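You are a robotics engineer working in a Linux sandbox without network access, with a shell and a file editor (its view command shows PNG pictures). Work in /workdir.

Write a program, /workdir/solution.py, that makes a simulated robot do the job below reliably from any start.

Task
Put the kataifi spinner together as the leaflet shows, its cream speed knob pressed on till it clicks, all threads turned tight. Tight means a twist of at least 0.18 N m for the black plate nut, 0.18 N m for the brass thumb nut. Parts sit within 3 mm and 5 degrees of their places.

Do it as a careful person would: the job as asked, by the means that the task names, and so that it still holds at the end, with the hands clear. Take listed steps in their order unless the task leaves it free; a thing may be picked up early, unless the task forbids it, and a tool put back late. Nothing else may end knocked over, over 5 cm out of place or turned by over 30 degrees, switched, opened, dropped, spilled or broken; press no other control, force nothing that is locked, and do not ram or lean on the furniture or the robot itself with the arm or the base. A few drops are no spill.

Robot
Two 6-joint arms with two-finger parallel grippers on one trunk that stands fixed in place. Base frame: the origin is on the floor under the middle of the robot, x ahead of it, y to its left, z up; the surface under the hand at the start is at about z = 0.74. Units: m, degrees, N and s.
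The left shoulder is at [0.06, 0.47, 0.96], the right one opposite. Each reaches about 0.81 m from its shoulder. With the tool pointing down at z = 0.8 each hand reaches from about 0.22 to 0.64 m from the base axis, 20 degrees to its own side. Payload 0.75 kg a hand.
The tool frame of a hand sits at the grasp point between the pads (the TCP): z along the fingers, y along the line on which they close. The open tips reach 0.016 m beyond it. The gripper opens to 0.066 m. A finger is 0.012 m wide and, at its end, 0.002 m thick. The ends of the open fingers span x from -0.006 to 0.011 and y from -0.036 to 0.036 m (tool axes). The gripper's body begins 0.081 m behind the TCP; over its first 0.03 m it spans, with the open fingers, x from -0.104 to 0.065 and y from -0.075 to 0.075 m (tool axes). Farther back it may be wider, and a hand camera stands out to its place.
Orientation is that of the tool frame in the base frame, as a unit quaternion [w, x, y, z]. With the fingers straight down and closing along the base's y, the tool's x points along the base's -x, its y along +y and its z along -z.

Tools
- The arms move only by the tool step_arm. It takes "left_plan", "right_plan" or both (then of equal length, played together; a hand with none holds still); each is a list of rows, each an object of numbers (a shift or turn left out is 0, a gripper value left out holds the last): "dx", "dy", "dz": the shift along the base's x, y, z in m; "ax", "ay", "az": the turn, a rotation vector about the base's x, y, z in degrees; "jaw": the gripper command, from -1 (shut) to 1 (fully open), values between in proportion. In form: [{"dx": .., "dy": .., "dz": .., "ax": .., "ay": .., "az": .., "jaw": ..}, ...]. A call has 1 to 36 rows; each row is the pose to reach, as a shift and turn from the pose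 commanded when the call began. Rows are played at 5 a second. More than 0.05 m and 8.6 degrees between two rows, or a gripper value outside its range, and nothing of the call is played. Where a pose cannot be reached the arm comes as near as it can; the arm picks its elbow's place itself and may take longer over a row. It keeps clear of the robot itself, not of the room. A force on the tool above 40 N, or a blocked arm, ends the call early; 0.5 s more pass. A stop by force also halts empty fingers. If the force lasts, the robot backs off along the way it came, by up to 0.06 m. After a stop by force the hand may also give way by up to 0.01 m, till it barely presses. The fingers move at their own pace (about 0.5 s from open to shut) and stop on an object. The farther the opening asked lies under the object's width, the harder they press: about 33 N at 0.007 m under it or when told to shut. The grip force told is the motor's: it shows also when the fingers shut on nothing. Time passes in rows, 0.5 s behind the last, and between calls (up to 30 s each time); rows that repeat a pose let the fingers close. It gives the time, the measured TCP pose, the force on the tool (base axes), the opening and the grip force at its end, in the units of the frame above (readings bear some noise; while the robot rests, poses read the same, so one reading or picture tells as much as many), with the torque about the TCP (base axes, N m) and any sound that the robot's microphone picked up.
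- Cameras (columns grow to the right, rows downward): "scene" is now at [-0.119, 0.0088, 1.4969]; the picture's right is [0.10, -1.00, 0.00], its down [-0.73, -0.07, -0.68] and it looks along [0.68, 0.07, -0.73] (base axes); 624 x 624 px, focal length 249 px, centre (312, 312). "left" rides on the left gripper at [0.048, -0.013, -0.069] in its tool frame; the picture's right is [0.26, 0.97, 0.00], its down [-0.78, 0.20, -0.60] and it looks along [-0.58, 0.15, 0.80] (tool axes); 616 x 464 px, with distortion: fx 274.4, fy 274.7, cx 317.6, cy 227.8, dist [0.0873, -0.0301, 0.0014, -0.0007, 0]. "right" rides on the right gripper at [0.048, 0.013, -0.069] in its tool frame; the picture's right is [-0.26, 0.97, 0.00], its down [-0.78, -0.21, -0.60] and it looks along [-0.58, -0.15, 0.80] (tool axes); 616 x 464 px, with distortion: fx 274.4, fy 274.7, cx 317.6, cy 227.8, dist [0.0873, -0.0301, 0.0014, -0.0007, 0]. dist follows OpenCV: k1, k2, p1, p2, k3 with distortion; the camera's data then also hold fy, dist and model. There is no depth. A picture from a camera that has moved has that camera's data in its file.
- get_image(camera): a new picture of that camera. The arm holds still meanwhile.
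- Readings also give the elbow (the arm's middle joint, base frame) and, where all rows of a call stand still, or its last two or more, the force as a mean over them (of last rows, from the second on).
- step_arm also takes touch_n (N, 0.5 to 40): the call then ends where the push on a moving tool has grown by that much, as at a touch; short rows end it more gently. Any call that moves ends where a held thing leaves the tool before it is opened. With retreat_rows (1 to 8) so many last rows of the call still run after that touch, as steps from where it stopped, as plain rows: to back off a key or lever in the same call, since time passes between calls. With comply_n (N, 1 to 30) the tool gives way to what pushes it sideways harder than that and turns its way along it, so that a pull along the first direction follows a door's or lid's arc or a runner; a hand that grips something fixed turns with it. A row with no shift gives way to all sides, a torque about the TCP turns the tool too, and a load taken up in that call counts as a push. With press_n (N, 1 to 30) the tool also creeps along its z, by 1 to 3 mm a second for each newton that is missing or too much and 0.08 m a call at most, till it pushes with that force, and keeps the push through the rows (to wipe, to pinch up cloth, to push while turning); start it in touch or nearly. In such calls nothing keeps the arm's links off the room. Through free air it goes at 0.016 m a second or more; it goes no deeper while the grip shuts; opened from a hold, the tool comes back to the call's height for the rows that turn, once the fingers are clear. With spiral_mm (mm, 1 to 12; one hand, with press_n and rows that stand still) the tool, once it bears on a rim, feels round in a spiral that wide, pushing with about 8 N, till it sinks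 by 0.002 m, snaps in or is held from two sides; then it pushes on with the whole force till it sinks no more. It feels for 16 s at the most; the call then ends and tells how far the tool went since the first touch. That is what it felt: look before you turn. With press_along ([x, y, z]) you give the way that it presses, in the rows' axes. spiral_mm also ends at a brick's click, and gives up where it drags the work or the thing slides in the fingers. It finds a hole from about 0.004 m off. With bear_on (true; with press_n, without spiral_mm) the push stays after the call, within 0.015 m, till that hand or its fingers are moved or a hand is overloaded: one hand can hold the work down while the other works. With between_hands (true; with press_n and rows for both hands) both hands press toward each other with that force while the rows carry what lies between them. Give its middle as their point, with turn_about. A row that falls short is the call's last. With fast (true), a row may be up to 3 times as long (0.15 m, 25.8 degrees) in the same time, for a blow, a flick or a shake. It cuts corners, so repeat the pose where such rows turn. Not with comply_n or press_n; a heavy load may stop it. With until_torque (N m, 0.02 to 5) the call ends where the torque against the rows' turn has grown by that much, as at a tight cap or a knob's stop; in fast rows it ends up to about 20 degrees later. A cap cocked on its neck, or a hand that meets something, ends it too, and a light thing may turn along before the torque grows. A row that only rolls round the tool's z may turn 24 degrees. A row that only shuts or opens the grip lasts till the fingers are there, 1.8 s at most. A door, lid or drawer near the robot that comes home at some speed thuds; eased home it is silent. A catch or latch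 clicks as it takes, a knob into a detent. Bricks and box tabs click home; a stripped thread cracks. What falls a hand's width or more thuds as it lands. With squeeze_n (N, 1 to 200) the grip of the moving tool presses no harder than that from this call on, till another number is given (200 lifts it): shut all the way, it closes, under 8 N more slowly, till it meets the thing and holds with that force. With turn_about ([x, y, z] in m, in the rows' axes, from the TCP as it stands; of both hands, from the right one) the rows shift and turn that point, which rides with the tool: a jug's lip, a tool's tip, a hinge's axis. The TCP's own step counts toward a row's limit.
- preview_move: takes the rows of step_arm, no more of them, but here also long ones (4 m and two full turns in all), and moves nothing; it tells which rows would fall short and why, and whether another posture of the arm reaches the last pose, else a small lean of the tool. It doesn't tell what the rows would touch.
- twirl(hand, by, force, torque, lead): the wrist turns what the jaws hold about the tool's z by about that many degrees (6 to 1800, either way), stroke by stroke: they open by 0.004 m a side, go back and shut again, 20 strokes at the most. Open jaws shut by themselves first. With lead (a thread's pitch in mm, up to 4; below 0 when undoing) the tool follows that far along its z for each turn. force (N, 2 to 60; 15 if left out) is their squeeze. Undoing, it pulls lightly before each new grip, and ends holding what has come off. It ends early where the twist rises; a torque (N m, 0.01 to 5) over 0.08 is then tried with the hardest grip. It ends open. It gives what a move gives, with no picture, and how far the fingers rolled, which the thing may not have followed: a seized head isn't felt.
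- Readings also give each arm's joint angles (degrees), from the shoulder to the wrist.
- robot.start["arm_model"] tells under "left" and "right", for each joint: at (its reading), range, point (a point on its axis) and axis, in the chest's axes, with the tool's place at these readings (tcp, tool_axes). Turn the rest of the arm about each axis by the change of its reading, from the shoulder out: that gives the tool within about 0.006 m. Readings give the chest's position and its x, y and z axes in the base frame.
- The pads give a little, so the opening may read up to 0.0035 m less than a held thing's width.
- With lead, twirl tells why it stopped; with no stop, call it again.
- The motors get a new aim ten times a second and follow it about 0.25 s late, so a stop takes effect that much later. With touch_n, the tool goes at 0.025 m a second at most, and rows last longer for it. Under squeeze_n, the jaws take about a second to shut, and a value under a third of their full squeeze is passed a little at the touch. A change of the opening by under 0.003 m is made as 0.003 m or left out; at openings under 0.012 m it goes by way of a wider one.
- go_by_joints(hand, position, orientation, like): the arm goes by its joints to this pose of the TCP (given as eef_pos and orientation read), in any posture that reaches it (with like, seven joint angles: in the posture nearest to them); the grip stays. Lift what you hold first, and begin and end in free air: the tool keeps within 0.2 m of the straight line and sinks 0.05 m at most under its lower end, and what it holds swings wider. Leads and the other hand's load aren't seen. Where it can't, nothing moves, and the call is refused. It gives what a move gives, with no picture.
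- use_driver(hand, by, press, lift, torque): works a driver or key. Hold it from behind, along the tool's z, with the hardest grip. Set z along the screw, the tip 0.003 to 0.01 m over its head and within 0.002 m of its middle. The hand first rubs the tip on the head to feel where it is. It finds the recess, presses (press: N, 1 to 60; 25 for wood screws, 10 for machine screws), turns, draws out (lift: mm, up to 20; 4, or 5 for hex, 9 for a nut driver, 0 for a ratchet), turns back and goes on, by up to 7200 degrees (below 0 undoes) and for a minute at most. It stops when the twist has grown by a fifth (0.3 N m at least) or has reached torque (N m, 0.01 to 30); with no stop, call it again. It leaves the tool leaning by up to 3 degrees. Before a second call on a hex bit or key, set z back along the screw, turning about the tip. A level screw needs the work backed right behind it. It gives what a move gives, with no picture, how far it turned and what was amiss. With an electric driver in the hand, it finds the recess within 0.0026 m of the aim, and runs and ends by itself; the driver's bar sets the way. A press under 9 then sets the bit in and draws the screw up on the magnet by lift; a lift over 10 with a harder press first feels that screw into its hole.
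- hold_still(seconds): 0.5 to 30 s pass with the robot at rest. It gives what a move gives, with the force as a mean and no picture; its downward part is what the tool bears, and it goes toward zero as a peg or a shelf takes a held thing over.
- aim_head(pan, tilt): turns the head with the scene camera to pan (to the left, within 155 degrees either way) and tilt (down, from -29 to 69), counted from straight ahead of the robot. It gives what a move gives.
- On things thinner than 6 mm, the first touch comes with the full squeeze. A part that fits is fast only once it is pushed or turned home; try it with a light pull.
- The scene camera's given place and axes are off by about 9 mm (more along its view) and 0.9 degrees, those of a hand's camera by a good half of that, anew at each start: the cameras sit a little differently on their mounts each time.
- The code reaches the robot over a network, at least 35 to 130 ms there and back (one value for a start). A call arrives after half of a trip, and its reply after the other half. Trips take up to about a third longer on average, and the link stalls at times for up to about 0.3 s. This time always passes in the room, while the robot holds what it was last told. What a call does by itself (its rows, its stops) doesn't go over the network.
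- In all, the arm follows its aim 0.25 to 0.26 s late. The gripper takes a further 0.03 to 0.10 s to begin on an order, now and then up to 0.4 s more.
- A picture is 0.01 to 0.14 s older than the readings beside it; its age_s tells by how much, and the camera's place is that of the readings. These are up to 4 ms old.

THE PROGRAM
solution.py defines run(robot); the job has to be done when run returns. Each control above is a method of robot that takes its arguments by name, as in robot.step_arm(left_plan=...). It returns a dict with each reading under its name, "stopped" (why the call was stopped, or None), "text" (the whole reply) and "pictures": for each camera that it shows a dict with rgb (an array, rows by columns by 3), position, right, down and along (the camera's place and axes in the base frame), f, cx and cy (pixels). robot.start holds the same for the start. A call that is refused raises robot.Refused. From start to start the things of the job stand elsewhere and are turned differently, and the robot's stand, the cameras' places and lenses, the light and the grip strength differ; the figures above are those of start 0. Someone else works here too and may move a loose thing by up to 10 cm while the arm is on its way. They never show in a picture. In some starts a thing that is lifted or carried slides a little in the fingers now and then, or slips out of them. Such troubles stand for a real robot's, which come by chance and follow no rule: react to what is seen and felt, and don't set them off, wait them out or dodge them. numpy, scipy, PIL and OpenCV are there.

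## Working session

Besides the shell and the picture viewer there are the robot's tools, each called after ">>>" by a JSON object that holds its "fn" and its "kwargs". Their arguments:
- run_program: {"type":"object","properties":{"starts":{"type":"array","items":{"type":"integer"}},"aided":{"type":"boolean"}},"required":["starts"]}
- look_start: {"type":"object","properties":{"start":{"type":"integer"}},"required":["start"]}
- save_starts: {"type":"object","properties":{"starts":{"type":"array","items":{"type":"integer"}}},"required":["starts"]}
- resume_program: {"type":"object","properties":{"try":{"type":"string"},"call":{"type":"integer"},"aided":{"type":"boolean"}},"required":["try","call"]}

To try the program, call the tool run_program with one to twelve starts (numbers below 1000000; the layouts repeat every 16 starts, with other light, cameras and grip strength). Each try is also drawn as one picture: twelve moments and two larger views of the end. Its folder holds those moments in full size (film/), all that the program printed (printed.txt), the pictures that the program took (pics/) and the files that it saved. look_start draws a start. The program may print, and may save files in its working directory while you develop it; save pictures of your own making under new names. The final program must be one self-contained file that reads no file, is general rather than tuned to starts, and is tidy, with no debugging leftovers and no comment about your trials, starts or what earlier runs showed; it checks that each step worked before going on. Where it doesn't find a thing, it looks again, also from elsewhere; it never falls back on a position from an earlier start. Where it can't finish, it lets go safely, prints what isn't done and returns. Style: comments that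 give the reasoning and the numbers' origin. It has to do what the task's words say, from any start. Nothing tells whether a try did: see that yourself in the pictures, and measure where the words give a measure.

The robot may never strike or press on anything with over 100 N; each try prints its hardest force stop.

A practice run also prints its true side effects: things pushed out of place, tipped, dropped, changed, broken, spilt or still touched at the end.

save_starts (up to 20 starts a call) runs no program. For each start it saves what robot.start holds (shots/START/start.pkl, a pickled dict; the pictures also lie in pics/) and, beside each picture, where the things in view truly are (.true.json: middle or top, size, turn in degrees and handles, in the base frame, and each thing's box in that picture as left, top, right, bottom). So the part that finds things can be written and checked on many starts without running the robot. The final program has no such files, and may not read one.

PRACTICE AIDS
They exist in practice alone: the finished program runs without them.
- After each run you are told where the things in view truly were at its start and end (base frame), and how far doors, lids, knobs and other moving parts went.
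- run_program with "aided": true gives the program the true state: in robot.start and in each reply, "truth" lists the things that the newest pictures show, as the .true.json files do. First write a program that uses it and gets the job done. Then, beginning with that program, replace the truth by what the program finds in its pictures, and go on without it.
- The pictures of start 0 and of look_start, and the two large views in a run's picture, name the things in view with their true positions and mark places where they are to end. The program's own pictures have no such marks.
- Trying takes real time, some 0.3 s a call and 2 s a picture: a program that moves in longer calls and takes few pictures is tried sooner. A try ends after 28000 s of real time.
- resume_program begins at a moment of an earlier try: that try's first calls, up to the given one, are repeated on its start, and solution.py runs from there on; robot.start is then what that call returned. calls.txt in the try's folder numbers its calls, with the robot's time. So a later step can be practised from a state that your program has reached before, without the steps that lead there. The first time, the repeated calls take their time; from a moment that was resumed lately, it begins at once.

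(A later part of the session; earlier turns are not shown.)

```bash
cd /workdir; cat src/h_job.py
```

```text
# ----------------------------------------------------------------------------
# The hands at the bench: getting about, and keeping track of what lies where.
# ----------------------------------------------------------------------------

PARKED = np.array([15, -25, 115, 0, 85, 0])  # the left arm's joints; the right one's mirror them
MIRROR = np.array([-1, 1, 1, -1, 1, -1])
DECKS = {"base": BASE_TOP, "plate": 6, "rack": RACK_TOP, "bar": 10}  # level tops, in mm
# A nozzle can also hang on the rack's edge, with its shank against the side.
RACK_RIM = [(x, y) for x in range(-114, 115, 3) for y in (-28.5, 28.5)] + [(x, y) for x in (-120, 120) for y in range(-24, 25, 3)]
SHARP = 4  # the sharpness at which a nozzle is found surely: as from 0.5 m straight above


class Hand:
    def __init__(self, link, name):
        self.name, self.arm = name, Arm(link, name)
        self.eye = Eye(self.arm)
        self.parked = PARKED * (MIRROR if name == "right" else 1)
        self.held = self.in_hand = self.source = None  # a part, its pose in the tool, its last berth
        self.width = 0  # of what is held, in mm

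    def hold(self, part):
        self.held, self.arm.load = part, LOADS.get(part.kind, 0) if part else 0

    def skin(self):
        points = np.concatenate(gripper_skin(self.name, round(self.arm.opening, 3)))
        return np.r_[points, apply(self.in_hand, self.held.shape.skin)] if self.held else points


class Bench:
    def __init__(self, robot):
        self.link = Link(robot)
        self.hands = [Hand(self.link, name) for name in SIDE]
        self.rng = np.random.default_rng(0)
        self.base = None
        self.parts = []  # all that is known and not in a hand, the base and the rack too
        self.lost = []  # where parts were last known that have gone from there
        self.surveyed = False

    def obstacles(self, without=None):
        things = [(ROBOT, np.eye(4))]
        if self.surveyed:
            things.append((LEAFLET, self.leaflet))
        else:  # the leaflet stands somewhere close behind the base, and anything may lie anywhere
            place = pose(self.base.pose[:3, 3])
            things.append((leaflet_shape(300), pose(0.135 * X) @ place))
            things.append((Shape().block([-300, -800, 0], [300, 800, 160]), place))
        return Obstacles(things + [(part.shape, part.pose) for part in self.parts if part is not without])

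    def hiding(self, part):
        return [solid for other in self.parts if other is not part for solid in other.solids]

    def loose(self, kind):
        return [part for part in self.parts if part.kind == kind and not part.fitted]

    def travel(self, hand, goal):
        """Takes a hand through free air to these joints, the other hand out of its way."""
        for other in self.hands:
            if other is not hand and np.abs(other.arm.joints - other.parked)[:3].max() > 5:
                self.go(other, other.parked)
        self.go(hand, goal)

    def go(self, hand, goal):
        route = plan_route(hand.arm, goal, self.obstacles(), hand.skin(), self.rng)
        stopped = hand.arm.follow(route, 0.6 if hand.held else 1) or hand.arm.step(goal, learn=False)["stopped"]
        if stopped:
            raise Trouble(stopped)

    def look_from(self, hand, q, tools, costs):
        """A picture from the cheapest of these vantages that is clear; None if none is."""
        obstacles, points = self.obstacles(), hand.skin()
        for k in np.argsort(costs)[:200]:
            if obstacles.clearance(tools[k], points)[0] > 0.02:
                self.travel(hand, q[k])
                return hand.eye.look()
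        return None

    def calibrate(self):
        """Finds the base, and by it the cameras' and the arms' errors; returns the views."""
        pictures = self.link.robot.start["pictures"]
        scene = View(pictures["scene"])
        # The base stands crosswise, somewhere between the two arms.
        guess = inv(scene.camera) @ flat(0.5, 0, TABLE, -90)
        seen = scene.camera @ cover_teal(scene, guess, spread_of([100, 50, 1], [0.1, 0.1, 8]), self.rng)
        self.base = Part("base", flat(*seen[:2, 3], TABLE, yaw_of(seen)))
        self.parts = [self.base]
        first = [hand.eye.look(pictures[hand.name]) for hand in self.hands]
        for hand, view in zip(self.hands, first):
            hand.arm.set_opening(0.04)
            if not hand.eye.find_mount([view, hand.eye.look()]):
                raise Trouble(f"the {hand.name} camera does not show its fingers")
            hand.arm.set_opening(FULL_OPENING)
        self.calibration = Calibration([hand.eye for hand in self.hands])
        self.calibration.add_thing(self.base)
        views = []
        for hand in self.hands:
            taken, found = [], 0
            while found < 6 and len(taken) < 10:
                q, tools = vantages(hand.eye, self.base.pose[:3, 3] + 0.05 * Z, (0.26, 0.33), (0, 15, 30, 45))
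                costs = 0.35 * norm((q - (hand.arm.joints if taken else hand.parked)) * EFFORT)
                if taken:  # postures unlike the earlier ones tell the joints' errors apart
                    costs -= np.min([norm((q - t) * [2, 1.5, 1, 0.6, 1, 0.5]) for t in taken], 0)
                views.append(self.look_from(hand, q, tools, costs))
                taken.append(hand.arm.joints)
                found += self.calibration.add_base_view(views[-1], self.rng)
            if found < 3:
                raise Trouble("the base is not to be found")
            hand.eye.wood = wood_in(views[-len(taken):])
        self.calibration.refine(views, (8, 4), [BASE_BOX])
        self.calibration.refine(views, (3, 2))
        return views

    def scan(self, views, low, high, sharp=SHARP):
        """Adds pictures to views until they show this part of the table sharply."""
        cells = np.stack(np.meshgrid(*(np.arange(a, b, 0.02) for a, b in zip(low, high)), [TABLE + 0.01]), -1)
        cells, solids = cells.reshape(-1, 3), self.hiding(None)
        cells = cells[~crosses(cells.mean(0) + 50 * Z, cells + 0.02 * Z, solids)]

        def missed(view, cells):
            return cells[(sharpness(view, cells) < sharp) | crosses(view.camera[:3, 3], cells, solids)]

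        for view in views:
            cells = missed(view, cells)
        for hand in sorted(self.hands, key=lambda h: norm(h.arm.tool[:2, 3] - (low + high) / 2)):
            hand.arm.set_opening(FULL_OPENING)
            pattern = hand.eye.look()
            for _ in range(3 + sharp):
                near = cells[SIDE[hand.name] * cells[:, 1] > -0.06]
                if len(near) < 4:
                    break
                height = min(0.32, 0.7 / np.sqrt(sharp))
                targets = near[self.rng.permutation(len(near))[:8]]
                q, tools = map(np.concatenate, zip(*(vantages(hand.eye, t, [height], (0, 20)) for t in targets)))
                gains = np.array([(sharpness(pattern, near, tool @ hand.eye.mount) > 1.1 * sharp).sum() for tool in tools])
                if gains.max(initial=0) < 4:
                    break
                view = self.look_from(hand, q, tools, 0.001 * norm((q - hand.arm.joints) * EFFORT) - gains / gains.max())
                if view is None:
                    break
                views.append(view)
                cells = missed(view, cells)

    def table(self):
        """The corners of the table's part that the arms reach."""
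        middle = self.base.pose[:2, 3]
        return middle - [0.28, 0.58], middle + [0.2, 0.58]

    def missing(self, kind):
        return COUNTS.get(kind, 1) - sum(part.kind == kind for part in self.parts)

    def find(self, views, low, high):
        """Adds to the known parts those that are missing and show in these views."""
        for kind in RESTS:
            if kind == "thumb nut":  # before a nozzle's head is mistaken for one
                self.find_racked(views, [(x, 0) for x in RACK_HOLES])
            if self.missing(kind) > 0:
                self.parts += find_parts(kind, self.missing(kind), views, self.parts,
                                         low - 0.06, high + 0.06, fallen=self.surveyed)
        if self.missing("nozzle") > 0:
            self.find_racked(views, RACK_RIM)

    def find_fallen(self, views):
        """Adds the missing parts that have come to rest on top of others."""
        for under in [part for part in self.parts if part.kind in DECKS]:
            floor, skin = under.pose[2, 3] + DECKS[under.kind] * MM, apply(under.pose, under.shape.skin)
            for kind in RESTS:
                if self.missing(kind) > 0:
                    found = find_parts(kind, self.missing(kind), views, self.parts,
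                                       skin.min(0)[:2] - 0.03, skin.max(0)[:2] + 0.03, floor)
                    self.parts += [part for part in found if crosses(part.middle, [part.middle - Z], under.solids)[0]]

    def lose(self, part):
        dbg("   LOST", part.kind, part.middle)
        self.parts.remove(part)
        self.lost.append(part.middle[:2])

    def recheck(self, views):
        """Follows the loose parts that these views show well, and gives up those that are gone."""
        for part in [part for part in self.parts[1:] if not part.fitted]:
            # A worth of 2.5 is that of a full view from 0.4 m above.
            fit = fit_part(part, views, self.hiding(part), 4, 4, least=2.5)
            if fit and fit.total >= 20 and fit.share < 0.25:
                dbg("   recheck", [v.index for v in views], part.kind, fit.share, fit.total)
                self.lose(part)
            elif fit and fit.share > 0.5:
                part.pose = levelled(fit.pose, part.pose)

    def follow_base(self, view, hiding=()):
        """Takes note if the base has been shifted; returns its pose as this view has it."""
        base = self.base
        sighting = [(base.shape, view, view.camera, self.hiding(base) + list(hiding))]
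        fit = Fit(base.pose, resting_spread(base, [1.5, 1.5, 0.6], [0.1, 0.1, 0.5]), sighting, (8, 5, 3, 2))
        dbg("   base", view.index, round(fit.share, 2), fit.total, mmdeg(change(inv(base.pose) @ fit.pose)))
        if fit.total < 30:
            return base.pose
        if fit.share < 0.35:
            shifts = np.stack(np.meshgrid(*[np.arange(-0.1, 0.11, 0.02)] * 2, [0]), -1).reshape(-1, 3)
            spread = resting_spread(base, [12, 12, 0.6], [0.1, 0.1, 8])
            fit = max((Fit(pose(shift) @ base.pose, spread, sighting, (20, 12, 6, 3, 2)) for shift in shifts),
                      key=lambda fit: fit.count)
            if fit.share < 0.5 or fit.count < 30:
                return base.pose
        shift = levelled(fit.pose, base.pose) @ inv(base.pose)
        posts = apply(base.pose, np.outer(POSTS, X) * MM)
        if norm(apply(shift, posts) - posts).max() > 0.8 * MM:  # twice the scatter between views
            dbg("   BASE MOVED")
            for part in [base] + [part for part in self.parts if part.fitted]:
                part.pose = shift @ part.pose
        return fit.pose

    def find_racked(self, views, places):
        """Adds the nozzles that hang by their heads at these places on the rack."""
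        for rack in self.loose("rack"):
            parts = [Part("nozzle", rack.pose @ pose(np.array([x, y, RACK_TOP - NOZZLE_NECK]) * MM)) for x, y in places]
            brass = np.array([colour_at(views, "brass", part.top - 3 * MM * Z, 6 * MM) for part in parts])
            for part in [parts[k] for k in np.argsort(-brass) if brass[k] > 0.4]:
                if self.missing("nozzle") > 0 and not any(overlap(part, other) for other in self.loose("nozzle")):
                    fit = fit_part(part, views, self.hiding(part), 2)
                    dbg("   racked", part.middle, fit and (round(fit.share, 2), fit.total, mmdeg(change(inv(part.pose) @ fit.pose))))
                    if fit and fit.share > 0.4:
                        part.pose = levelled(fit.pose, part.pose)
                        self.parts.append(part)

    def survey(self):
        views = self.calibrate()
        self.scan(views, *self.table())
        self.find(views, *self.table())
        # The larger parts pin the calibration down at the sides of the table, too.
        for part in self.parts:
            if part.kind in ("rack", "plate", "bar", "hopper", "lid", "hub", "sleeve"):
                part.pose = flat(*part.pose[:2, 3], TABLE, yaw_of(part.pose))
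                self.calibration.add_thing(part)
        self.calibration.refine(views, (6, 4, 3, 2, 2))
        # The base is the same both ways round but for the knob's shaft, in its steel washer.
        teal = [colour_at(views, "teal", apply(self.base.pose, np.array([k * SHAFT[0], k * SHAFT[1], 53]) * MM), 6 * MM)
                for k in (1, -1)]
        if teal[0] > teal[1]:
            self.base.pose = self.base.pose @ spin(180 * Z)
        self.find_leaflet(views)
        self.note_clutter(views)
        self.surveyed = True

    def find_leaflet(self, views):
        """The leaflet's foot: the stretch of its width, behind the base, at which the wood ends."""
        x, y = self.base.pose[:2, 3]
        xs, ys = x + np.arange(0.11, 0.27, 0.005), y + np.arange(-0.37, 0.37, 0.005)
        wood = plan_view(views, "wood", xs, ys, TABLE)[0]
        cells = np.stack(np.meshgrid(xs, ys, [TABLE], indexing="ij"), -1)[:, :, 0]

        def contrast(T):
            behind, aside, _ = np.moveaxis(apply(inv(T), cells), -1, 0)
            outside = np.maximum(-behind, np.abs(aside) - LEAFLET_HALF * MM)
            return wood[(outside > 0) & (outside < 0.015) & (behind < 0.04)].mean() - wood[(outside < 0) & (behind < 0.04)].mean()

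        feet = [flat(x + a, y + b, TABLE, yaw) for a in np.arange(0.13, 0.22, 0.008)
                for b in np.arange(-0.12, 0.121, 0.01) for yaw in range(-9, 10, 3)]
        self.leaflet = pose(-0.01 * X) @ max(feet, key=contrast)  # with 10 mm to spare

    def note_clutter(self, views):
        """Maps how far each cell of the table is from its edges and from things that are not the job's."""
        low, high = self.table()
        xs, ys = (np.arange(a, b, 0.01) for a, b in zip(low - 0.06, high + 0.08))
        wood, seen = plan_view(views, "wood", xs, ys, TABLE)
        self.cells = np.stack(np.meshgrid(xs, ys, [TABLE], indexing="ij"), -1)[:, :, 0]
        bare = (wood * seen > 0.5) & (self.cells[..., 0] > low[0])
        for part in self.parts:  # seen aslant, a part hides the table out to half its height
            skin = apply(part.pose, part.shape.skin)
            N, d = hull(skin[:, :2])
            bare |= (self.cells[..., :2] @ N.T - d).max(-1) < 0.015 + 0.5 * np.ptp(skin[:, 2])
        bare[[0, 1, -1]], bare[:, [0, -1]] = False, False
        self.room = 0.01 * cv2.distanceTransform(bare.astype(np.uint8), cv2.DIST_L2, 3)

    def clear_spots(self, part, yaws, margin):
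        """Poses on the bare table at which a part keeps margin from all the others."""
        rest = RESTS[part.kind][0][2]
        cells = self.cells[::2, ::2].reshape(-1, 3)
        poses = np.array([flat(*cell, yaw) @ rest for cell in cells for yaw in yaws])
        skin = part.shape.skin[apply(rest, part.shape.skin)[:, 2] < 0.007]
        index = ((skin @ poses[:, :3, :3].transpose(0, 2, 1) + poses[:, None, :3, 3] - self.cells[0, 0]) / 0.01).round()
        i, j = (np.clip(index[..., k], 0, n - 1).astype(int) for k, n in enumerate(self.room.shape))
        poses = poses[self.room[i, j].min(1) > min(margin + 0.005, 0.025)]
        if not len(poses):
            return poses
        others = self.obstacles(without=part)
        others.groups += Obstacles([(other.shape, other.home) for other in self.parts if other.home is not None]).groups
        return poses[others.clearance(raised(poses, 5 * MM), skin, margin, table=False) >= margin]
```

```bash
cd /workdir; cat src/i_job.py
```

```text
# ----------------------------------------------------------------------------
# Taking a part from one place to another
# ----------------------------------------------------------------------------

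PICK_PLAYS = (16, 8, 4)  # mm by which the jaws are wider than a part: as a rule, and in tight room
PLACE_PLAYS = (8, 5)
PADS = pose([0.0028, 0, 0.009])  # about where the pads bear on a part
NEAR = 0.035  # the room that a finger needs beside a part, with a tall neighbour
HOME = 2.2 * MM  # the 3 mm asked, less what a measurement may be off
Plan = collections.namedtuple("Plan", "cost place grip width opening", defaults=(None,) * 4)


def gripping(arm, width):
    """Whether the shut jaws stand at this width; the pads give by up to 3.5 mm."""
    return -4 < arm.opening / MM - width < 1.5


def ends(part):
    """The points of a long part's underside by which it has to be guided; of a round one, the middle."""
    return np.outer([-0.45, 0.45], X) * np.ptp(part.shape.skin[:, 0]) * (HOLDS[part.kind][2] == 180)


class Mover(Bench):
    failures = 0  # in the present step

    def on_base(self, x, y, z):
        return self.base.pose @ pose(np.array([x, y, z]) * MM)

    def nearest_hand(self, part):
        return min(self.hands, key=lambda hand: norm(hand.arm.tool[:3, 3] - part.middle))

    def resting(self, part):
        """The berth from which a part is taken: it has to rise off any peg, and above its neighbours."""
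        if part.berth is not None and not part.fallen:
            return Berth(part.kind, part.pose, max(part.berth.entry - (part.pose - part.berth.pose)[2, 3], 0))
        if part.kind == "nozzle" and part.pose[2, 2] > 0.7:
            return Berth(part.kind, part.pose, NOZZLE_NECK * MM)
        return Berth(part.kind, part.pose, 0, 0.018 + min(np.ptp(apply(part.pose, part.shape.skin)[:, 2]), 0.03))

    def plan(self, hand, part, source, targets, limit=np.inf):
        """The best grip for taking part from source to one of the targets."""
        poses, costs, widths = grips(part.kind, targets[0].how)
        # After a failure, chance has a say, so that the same is not tried over and over.
        costs = costs + min(self.failures, 3) * np.random.default_rng(self.failures).random(len(costs))
        around = self.obstacles(without=part)
        with_part = self.obstacles(without=part)
        with_part.groups += Obstacles([(part.shape, source.pose)]).groups
        pick = Reach(hand, [source], poses, widths, with_part, PICK_PLAYS)
        if not pick.cost.min() < limit:
            return Plan(np.inf)
        cost, k, places = cheapest([pick, Reach(hand, targets, poses, widths, around, PLACE_PLAYS)], costs, limit)
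        return Plan(cost) if k is None else Plan(cost, pick.places[places[0]], poses[k], widths[k], pick.opening[places[0], k])

    def look_at(self, hand, part, slant):
        """A picture of a part from close by, about slant degrees off the vertical."""
        hand.arm.set_opening(FULL_OPENING) if hand.arm.opening < 0.06 and self.is_clear(hand) else None
        size = np.ptp(part.shape.skin, axis=0).max()
        q, tools = vantages(hand.eye, part.middle, [0.14 + 0.35 * size, 0.18 + 0.35 * size], (0, 12, 24, 36, 48))
        cameras = (tools @ hand.eye.mount)[:, :3, 3]
        offset = cameras - part.middle
        costs = 300 * norm(offset) + 80 * np.abs(norm(unit(offset)[:, :2]) - np.sin(np.radians(slant)))
        costs += 0.15 * norm((q - hand.arm.joints) * EFFORT) + 5 * strain(q) + 10 * self.failures * self.rng.random(len(q))
        costs += 50 * crosses(part.middle, cameras, [s for other in self.parts if other is not part and not
                                                     overlap(part, other) for s in other.solids])
        view = self.look_from(hand, q, tools, costs)
        if view is None:
            raise Trouble(f"cannot get a look at the {part.kind}")
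        return view

    def is_clear(self, hand):
        """Whether the jaws can open all the way where they are."""
        fingers = np.concatenate([gripper_skin(hand.name, opening)[0] for opening in (0.02, 0.04, FULL_OPENING)])
        return self.obstacles().clearance(hand.arm.tool, fingers)[0] > 5 * MM

    def inspect(self, hand, part):
        """Notes exactly where a part lies, and whether its neighbours are still where they were."""
        view = self.look_at(hand, part, 0)
        self.confirm(part, view, 5)
        if part.kind in CAPS and abs(part.pose[2, 2]) > 0.9 and shows_bore(part, view) != part.fallen:
            part.pose = part.pose @ pose(2 * part.shape.middle) @ spin(180 * Y)
            raise Trouble(f"the {part.kind} is the other way up")
        if HOLDS[part.kind][2] == 90 and not part.fallen:
            part.pose = part.pose @ spin((square_turn(part, view) - yaw_of(part.pose)) * Z)
            self.confirm(part, view, 1)
        self.recheck([view])
        if self.lost:
            raise Trouble(f"something near the {part.kind} has been moved")

    def examine(self, part, least):
        """Finds out from close by how a part lies that may have fallen; gives it up unless least of its edges fit."""
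        hand, views = self.nearest_hand(part), []
        with contextlib.suppress(Trouble):
            for slant in (0, 35):
                views.append(self.look_at(hand, part, slant))
        fit = fit_anyhow(part, views, self.hiding(part)) if views else None
        dbg("   EXAMINE", part.kind, [v.index for v in views], fit and (round(fit.share, 2), fit.count, "tilt", round(angle(fit.pose[:3, 2], Z)), apply(inv(self.base.pose) @ fit.pose, part.shape.middle) / MM), truth(part), note=fit and (views[-1].index, part.kind, inv(views[-1].tool) @ part.pose, inv(views[-1].tool) @ fit.pose))
        if fit is None or fit.share < least:
            self.parts.remove(part)
        elif fit.share > 0.5:
            part.pose = fit.pose

    def follow_hunches(self, views):
        """A part that leans on something fits no pose of rest, so unexplained patches of its colour get a closer look."""
        for view in views:
            view.block(placed(self.obstacles().solids, inv(view.camera)))
        for kind in [kind for kind in RESTS if self.missing(kind) > 0]:
            hunches = [(score - min((norm(part.middle[:2] - p) for p in self.lost), default=0), part) for floor in (0, 0.02, 0.05)
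                       for score, part in suggestions(kind, views, *self.table(), TABLE + floor, True)]
            tried = []
            for score, part in sorted(hunches, key=lambda pair: -pair[0]):
                if self.missing(kind) > 0 and len(tried) < 3 and all(norm((part.middle - p)[:2]) > 0.04 for p in tried):
                    dbg("   hunch", kind, round(score, 2), part.middle)
                    tried.append(part.middle)
                    self.parts.append(part)
                    self.examine(part, 0.6)

    def search(self, everywhere=False):
        """Looks for what is missing: around where it was, and if need be all over, at last from nearer."""
        low, high = self.table()
        areas = [(np.clip(p - 0.14, low, high - 0.1), np.clip(p + 0.14, low + 0.1, high), 2 * SHARP) for p in self.lost]
        seen = []
        for low, high, sharp in areas + [(low, high, SHARP)] + [(low, high, 2 * SHARP)] * everywhere:
            if any(self.missing(kind) > 0 for kind in RESTS):
                dbg("search", [kind for kind in RESTS if self.missing(kind) > 0], low, high, sharp)
                views = []
                self.scan(views, low, high, sharp)
                if views:
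                    self.recheck(views)
                    known = len(self.parts)
                    self.find(views, low, high)
                    self.find_fallen(views)
                    for part in self.parts[known:]:
                        if part.kind != "rack" and (part.kind != "nozzle" or part.pose[2, 2] < 0.7):
                            self.examine(part, 0.3)
                seen += views
        if seen and any(self.missing(kind) > 0 for kind in RESTS):
            self.follow_hunches(seen)
        self.lost = []

    def confirm(self, part, view, shift):
        """Corrects a part's pose by one view, or gives the part up."""
        fit = fit_part(part, [view], self.hiding(part), shift, 3)
        dbg("   confirm", view.index, fit and (round(fit.share, 2), fit.count, mmdeg(change(inv(part.pose) @ fit.pose))))
        if fit is None or fit.total < 12:
            return
        if fit.share >= 0.35:
            part.pose = levelled(fit.pose, part.pose)
            return
        # It may have rolled or slid a little way when it was let go, or have come to lean on something.
        guesses = [pose([x, y, 0]) @ part.pose for x in np.linspace(-0.014, 0.014, 5) for y in np.linspace(-0.014, 0.014, 5)]
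        sighting = [(part.shape, view, view.camera, self.hiding(part))]
        fit = best_fit(guesses, resting_spread(part, [4, 4, 2], [2, 2, 6]), sighting, (12, 7, 4, 2))
        dbg("   farther", round(fit.share, 2), fit.count, mmdeg(change(inv(part.pose) @ fit.pose)))
        part.pose = fit.pose
        if fit.share < 0.55 or fit.count < 12 or any(overlap(part, other) for other in self.loose(part.kind) if other is not part):
            self.lose(part)
        raise Trouble(f"the {part.kind} is not where it was")

    def pick(self, hand, part, targets):
        arm = hand.arm
        self.inspect(hand, part)
        source = self.resting(part)
        cost, place, grip, width, opening = self.plan(hand, part, source, targets)
        if grip is None:
            raise Trouble(f"no grip for the {part.kind}")
        part.pose, tool = place, place @ grip
        dbg("pick", part.kind, hand.name, round(cost, 1), "lean", round(angle(tool[:3, 2], -Z)), "cam low" if tool[2, 0] < 0 else "cam high", arm.inverse(tool).round(), round(opening / MM))
        arm.set_opening(opening)
        self.travel(hand, arm.inverse(raised(standoff(tool), source.rise)))
        self.confirm(part, hand.eye.look(), 2)
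        tool = part.pose @ grip
        arm.descend(standoff(tool), np.clip((opening - width * MM) / 3, 1.2 * MM, 2.5 * MM))
        if not np.allclose(standoff(tool), tool):
            arm.slide(tool, 0.1)
        arm.set_opening(0)
        dbg("   closed", arm.opening, arm.reading("grip_force"), mmdeg(change(inv(tool) @ arm.tool)))
        if not gripping(arm, width):
            self.lose(part)
            raise Trouble(f"the {part.kind} did not come between the fingers")
        self.parts.remove(part)
        if part.kind == "rack" and part.home is None:
            part.home = part.pose
        part.berth = None
        hand.hold(part)
        hand.in_hand, hand.source, hand.width = inv(arm.tool) @ part.pose, source, width
        hand.in_hand[1, 3] -= (hand.in_hand @ grip @ PADS)[1, 3]  # the jaws centre it
        arm.slide(raised(arm.tool, source.rise), 0.35)
        self.see_in_hand(hand)

    def see_in_hand(self, hand):
        """Measures how the part sits. The pads fix all but a slide between them and a pivot about them."""
        part, held = hand.held, hand.in_hand
        if not gripping(hand.arm, hand.width):
            raise Trouble(f"the {part.kind} has slipped")
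        view = hand.eye.look()
        carry = carry_over(inv(held) @ PADS)
        # A round part can also roll between the pads, which shows if it has a square hole.
        roll = spread_of(0, [0, 0, 3 * (HOLDS[part.kind][2] == 90)])
        tight, loose = (carry @ spread_of([s, 0.3, s], [0.5, s, 0.5]) @ carry.T + roll for s in (0.8, 2))
        search = [(part.shape, view, hand.eye.mount, placed(self.base.solids, inv(view.tool)))], (12, 8, 5, 3, 2)
        fit = Fit(held, tight, *search)
        slides = [np.zeros(6)]
        if fit.share < 0.6:  # it may have slid farther than the first search reaches, or swung round
            slides += list(self.rng.normal(0, [5 * MM, 0, 5 * MM, 0, np.radians(6), 0], (24, 6)))
            slides += [np.radians([0, 0, 0, 0, a, 0]) for a in range(-100, 101, 10) if fit.share < 0.45]
        other = best_fit([PADS @ nudge(x) @ inv(PADS) @ held for x in slides], loose, *search)
        if HOLDS[part.kind][2] >= 180 and abs(held[1, 0]) < 0.5:
            other = best_fit(lengthwise(other.pose), loose, *search)
        if other.worth > fit.worth + CHANCE:
            fit = other
        dbg("   in hand", view.index, round(fit.share, 2), fit.count, mmdeg(np.linalg.solve(carry, change(inv(held) @ fit.pose))), note=(view.index, part.kind, held, fit.pose))
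        if fit.share > 0.3:
            hand.in_hand = fit.pose
        return view

    def carry(self, hand, targets):
        """Takes what the hand holds to above the best of the targets; returns the pose to put it in."""
        for slack in (0, 4, 8):  # for a part that sits otherwise in the fingers than planned
            reach = Reach(hand, targets, inv(hand.in_hand)[None], [hand.width], self.obstacles(), PLACE_PLAYS, slack)
            cost, k, places = cheapest([reach], np.zeros(1))
            if k is not None:
                break
        else:
            raise Trouble(f"cannot take the {hand.held.kind} to its place")
        i = places[0]
        self.travel(hand, hand.arm.inverse(raised(reach.tools[i, 0], reach.berths[i].rise)))
        return reach.berths[i], reach.places[i], reach.opening[i, 0]

    def lower(self, hand, berth, place):
        """Lowers what the hand holds till it bears; tells how high its middle and its ends stay."""
        arm, part = hand.arm, hand.held
        holes = ends(part)

        def heights():
            dbg("      at", mmdeg(change(inv(place) @ arm.tool @ hand.in_hand)), arm.reading("force"))
            return (apply(arm.tool @ hand.in_hand, holes) - apply(place, holes))[:, 2]

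        above = raised(place, berth.entry + 2.5 * MM) @ inv(hand.in_hand)
        # Pegs and holes have about 1.5 mm of play and chamfer between them.
        arm.descend(above, 0.9 * MM if berth.entry else 3 * MM, apply(hand.in_hand, holes))
        dbg(snap="over " + part.kind)
        # A press sets off with a lurch sideways, so the peg is entered in the same steady way first.
        for depth in (2.5 * MM, 5.5 * MM) if berth.entry > berth.proud + 3 * MM else ():
            arm.slide(raised(above, -depth), learn=False)
        left, stuck = heights().mean(), 0
        # The heights are good to 2 mm, and feeling round with a part that is home would drag the base along.
        while left > berth.proud + (3.5 if stuck else 1.5) * MM and stuck < (2 if berth.entry else 1):
            arm.press(5, spiral_mm=3) if stuck else arm.press(3, left - berth.proud)
            before, left = left, heights().mean()
            # A plain press goes 80 mm at most; if it went less, the part is bearing on something.
            stuck = 0 if before - left > (2 * MM if stuck else 0.07) else stuck + 1
        self.see_in_hand(hand)
        return heights()

    def put(self, hand, targets):
        """Puts what the hand holds on the best of the targets, and lets go."""
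        arm, part, base = hand.arm, hand.held, self.base.pose
        for _ in range(4):
            planned = hand.in_hand
            berth, place, opening = self.carry(hand, targets)
            view = self.see_in_hand(hand)
            slid = change(inv(planned) @ hand.in_hand)
            if norm(slid[:3]) > 5 * MM or np.degrees(norm(slid[3:])) > 6:  # more than the plan leaves room for
                continue
            if berth.seat:
                self.follow_base(view, placed(part.shape.solids, view.tool @ hand.in_hand))
                place = self.base.pose @ inv(base) @ place
            left = self.lower(hand, berth, place)
            # Once it is well on its pegs it is let go, for a part that wedges in the fingers then slides home.
            if left.max() < max(berth.proud + 4 * MM, berth.entry - 8 * MM if berth.entry else 6 * MM):
                break
            arm.slide(raised(arm.tool, max(berth.rise - left.min(), 0)))
        else:
            raise Trouble(f"the {part.kind} does not go into its place")
        twist = yaw_of(inv(place) @ arm.tool @ hand.in_hand)
        if HOLDS[part.kind][2] == 90 and berth.seat and 2 < abs(twist) < 8:  # a square hole has 5 degrees of play
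            dbg("   untwist", twist)
            arm.slide(place @ spin(-twist * Z) @ inv(place) @ arm.tool)
            arm.press(3)
        part.pose = raised(place, berth.proud) if berth.entry else levelled(arm.tool @ hand.in_hand, place)
        part.berth = berth
        arm.set_opening(opening)
        hand.hold(None)
        self.parts.append(part)
        if berth.how == "fallen" and part.kind in LONG:  # it leans on a finger, and topples as that is drawn out
            self.lose(part)
            arm.slide(standoff(arm.tool), 0.1)
        arm.slide(raised(arm.tool, max(berth.rise - left.min(), 0.02)), 0.5)

    def is_down(self, hand, part, most):
        """Whether a part stands on its seat, nowhere higher than most; gives it up if it is not near it."""
        yaw, found = yaw_of(inv(self.base.pose) @ part.pose), []
        for slant in (36, 22, 48):  # bad news is checked from elsewhere
            view = self.look_at(hand, part, slant)
            seat = self.follow_base(view) @ flat(*np.array(part.berth.seat) * MM, yaw)
            details = resting_spread(part, [0.6, 0.6, 4], 1.5), [(part.shape, view, view.camera, self.hiding(part))], (8, 5, 3, 2)
            fit = max((Fit(raised(seat, height), *details) for height in np.arange(0, part.berth.entry + 0.003, 0.006)),
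                      key=lambda fit: fit.share)
            if HOLDS[part.kind][2] == 180:
                fit = best_fit(lengthwise(fit.pose), *details)
            off = inv(seat) @ fit.pose
            dbg("   SEAT", part.kind, view.index, round(fit.share, 2), fit.count, mmdeg(change(off)), truth(part), note=(view.index, part.kind, inv(view.tool) @ seat, inv(view.tool) @ fit.pose))
            if fit.share > 0.35 and (norm(off[:2, 3]) < 3 * MM or part.kind == "lid"):  # all else is on pegs
                found.append(change(off))
                off = nudge(np.median(found, 0))
                # Its ends are measured a millimetre less well than its middle.
                height = max(off[2, 3], apply(off, ends(part))[:, 2].max() - 1 * MM)
                seated = norm(off[:2, 3]) < 2.7 * MM and height < most and angle(off[:3, 2], Z) < 4
                on_pegs = flat(0, 0, max(off[2, 3], 0)) if seated or part.kind != "lid" else off
                part.pose = self.on_base(*part.berth.seat) @ spin(yaw * Z) @ on_pegs
                if seated:
                    return True
        if not found:
            self.lose(part)
            raise Trouble(f"the {part.kind} is not on its seat")
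        return False

    def withdraw(self, hand):
        """Takes a hand straight up until it is clear, or as far as it can go."""
        tools = np.array([raised(hand.arm.tool, height) for height in np.arange(0, 0.14, 0.01)])
        tools = tools[:np.argmin(np.r_[within_limits(hand.arm.inverse(tools), -8), False])]
        if len(tools) > 1:
            k = np.argmax(np.r_[self.obstacles().clearance(tools[:-1], hand.skin()) > 0.015, True])
            if k or not hand.held:
                hand.arm.slide(tools[max(k, 1)])

    def let_go(self, hand):
        """The last resort for a part that can be taken nowhere: lowers it until it bears, and opens."""
        arm = hand.arm
        for _ in range(5):
            height = arm.tool[2, 3]
            arm.press(3, 0.08)
            if height - arm.tool[2, 3] < 0.06:
                break
        arm.set_opening(min(arm.opening + 8 * MM, FULL_OPENING))

    def recover(self):
        """After a failure: gets both hands clear and empty, and notes a part that has slipped out."""
        for hand in self.hands:
            arm = hand.arm
            if hand.held and hand.source is None:
                self.let_go(hand)
            if hand.held and not gripping(arm, hand.width):
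                dbg("   SLIPPED", hand.held.kind, arm.opening, arm.tool[:3, 3])
                self.lost.append(arm.tool[:2, 3])
                hand.hold(None)
            if not hand.held and arm.reading("grip_force") > 5:
                arm.set_opening(min(arm.opening + 8 * MM, FULL_OPENING))
            if np.abs(arm.joints - hand.parked)[:3].max() > 5:
                self.withdraw(hand)
            if hand.held:
                part, source, hand.source = hand.held, hand.source, None
                self.see_in_hand(hand)
                spots = self.clear_spots(part, range(0, 360, 30), 0.03)
                spots = spots[np.argsort(norm(spots[:, :3, 3] - arm.tool[:3, 3]))[:60]]
                self.put(hand, [source] + [Berth(part.kind, T) for T in spots])

    def off_the_wall(self, part):
        """The shift that gives a finger room between a part on the table and the base."""
        wall = Obstacles([(BASE_BOX, self.base.pose)])
        ways = np.array([X, Y, -X, -Y]) @ self.base.pose[:3, :3].T
        gaps = wall.clearance([pose(0.01 * way) @ part.pose for way in ways], part.shape.skin, 0.1, False) - 0.01
        needed = gaps.max() < NEAR - 5 * MM and part.middle[2] < TABLE + 0.04
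        return needed * np.clip(NEAR - gaps.max(), 0.012, 0.03) * ways[gaps.argmax()]

    def shove(self, part):
        """Pushes a part away from the base's wall with the tips of the shut fingers."""
        self.inspect(self.nearest_hand(part), part)
        shift, others, own = self.off_the_wall(part), self.obstacles(without=part), Obstacles([(part.shape, part.pose)])
        away, shares = unit(shift), np.linspace(0.4, 1, 7)
        free = others.clearance([pose(share * shift) @ part.pose for share in shares], part.shape.skin, table=False) > 1 * MM
        shift = shift * shares[max(np.argmin(np.r_[free, False]) - 1, 0)] + 2 * MM * away
        # The hand leans away from the wall, so that the fingers' thick roots stay clear of it.
        azimuth, sideways = np.degrees(np.arctan2(away[1], away[0])), np.cross(Z, away)
        turns = np.array([spin((azimuth + a) * Z) @ spin(lean * Y) @ spin((roll - a) * Z) @ pose(R=DOWN)
                          for a in (-45, 0, 45) for lean in (15, 22, 30) for roll in range(0, 360, 45)])
        tips = gripper_skin("left", 0)[0]
        turns[:, :2, 3] = part.middle[:2] - 0.016 * turns[:, :2, 2]
        turns[:, 2, 3] = part.middle[2] - 2.5 * MM - (turns[:, 2, :3] @ tips.T).min(1)
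        tools, costs = [], []
        for back, aside in ((back, aside) for back in np.arange(4, 32, 1.5) for aside in (0, -8, 8, -16, 16)):
            some = pose((aside * sideways - back * away) * MM) @ turns
            # The tips may graze the part as they come down behind it, and they must meet it as they push.
            gaps = np.minimum(others.clearance(some, tips, 0.004, False), own.clearance(some, tips, 0.004, False) + 1.5 * MM)
            meets = own.clearance(pose(6 * MM * away) @ some, tips, 0.004, False) < -1 * MM
            tools.append(some[(gaps > MM) & meets])
            costs.append(8 * ramp(gaps, 0.004, 0.001)[(gaps > MM) & meets] + abs(aside) / 8)
        tools, costs = np.concatenate(tools), np.concatenate(costs)
        stages = np.array([raised(tools, 0.06), tools, pose(shift) @ tools])
        costs = np.array([costs + strain(hand.arm.inverse(stages)).max(0) for hand in self.hands])
        costs += min(self.failures, 3) * self.rng.random(costs.shape)
        for k in np.argsort(costs, None)[:np.isfinite(costs).sum()]:
            hand, tool = self.hands[k // len(tools)], tools[k % len(tools)]
            way_down = [raised(tool, height) for height in (0, 0.01, 0.02, 0.04, 0.06)]
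            if (others.clearance(way_down, tips, table=False).min() > MM
                    and others.clearance(way_down, gripper_skin(hand.name, 0)[1]).min() > 0.008):
                break
        else:
            raise Trouble(f"cannot get at the {part.kind}")
        dbg("shove", part.kind, hand.name, round(norm(shift), 3), hand.arm.inverse(tool).round(), round(costs.flat[k], 1), (apply(inv(part.pose), apply(tool, 0.016 * Z)) / MM).round(1))
        hand.arm.set_opening(0)
        self.travel(hand, hand.arm.inverse(raised(tool, 0.06)))
        hand.arm.descend(tool, 1.2 * MM)
        self.lose(part)
        hand.arm.slide(pose(shift) @ tool, 0.1)
        hand.arm.slide(raised(hand.arm.tool, 0.06))
```

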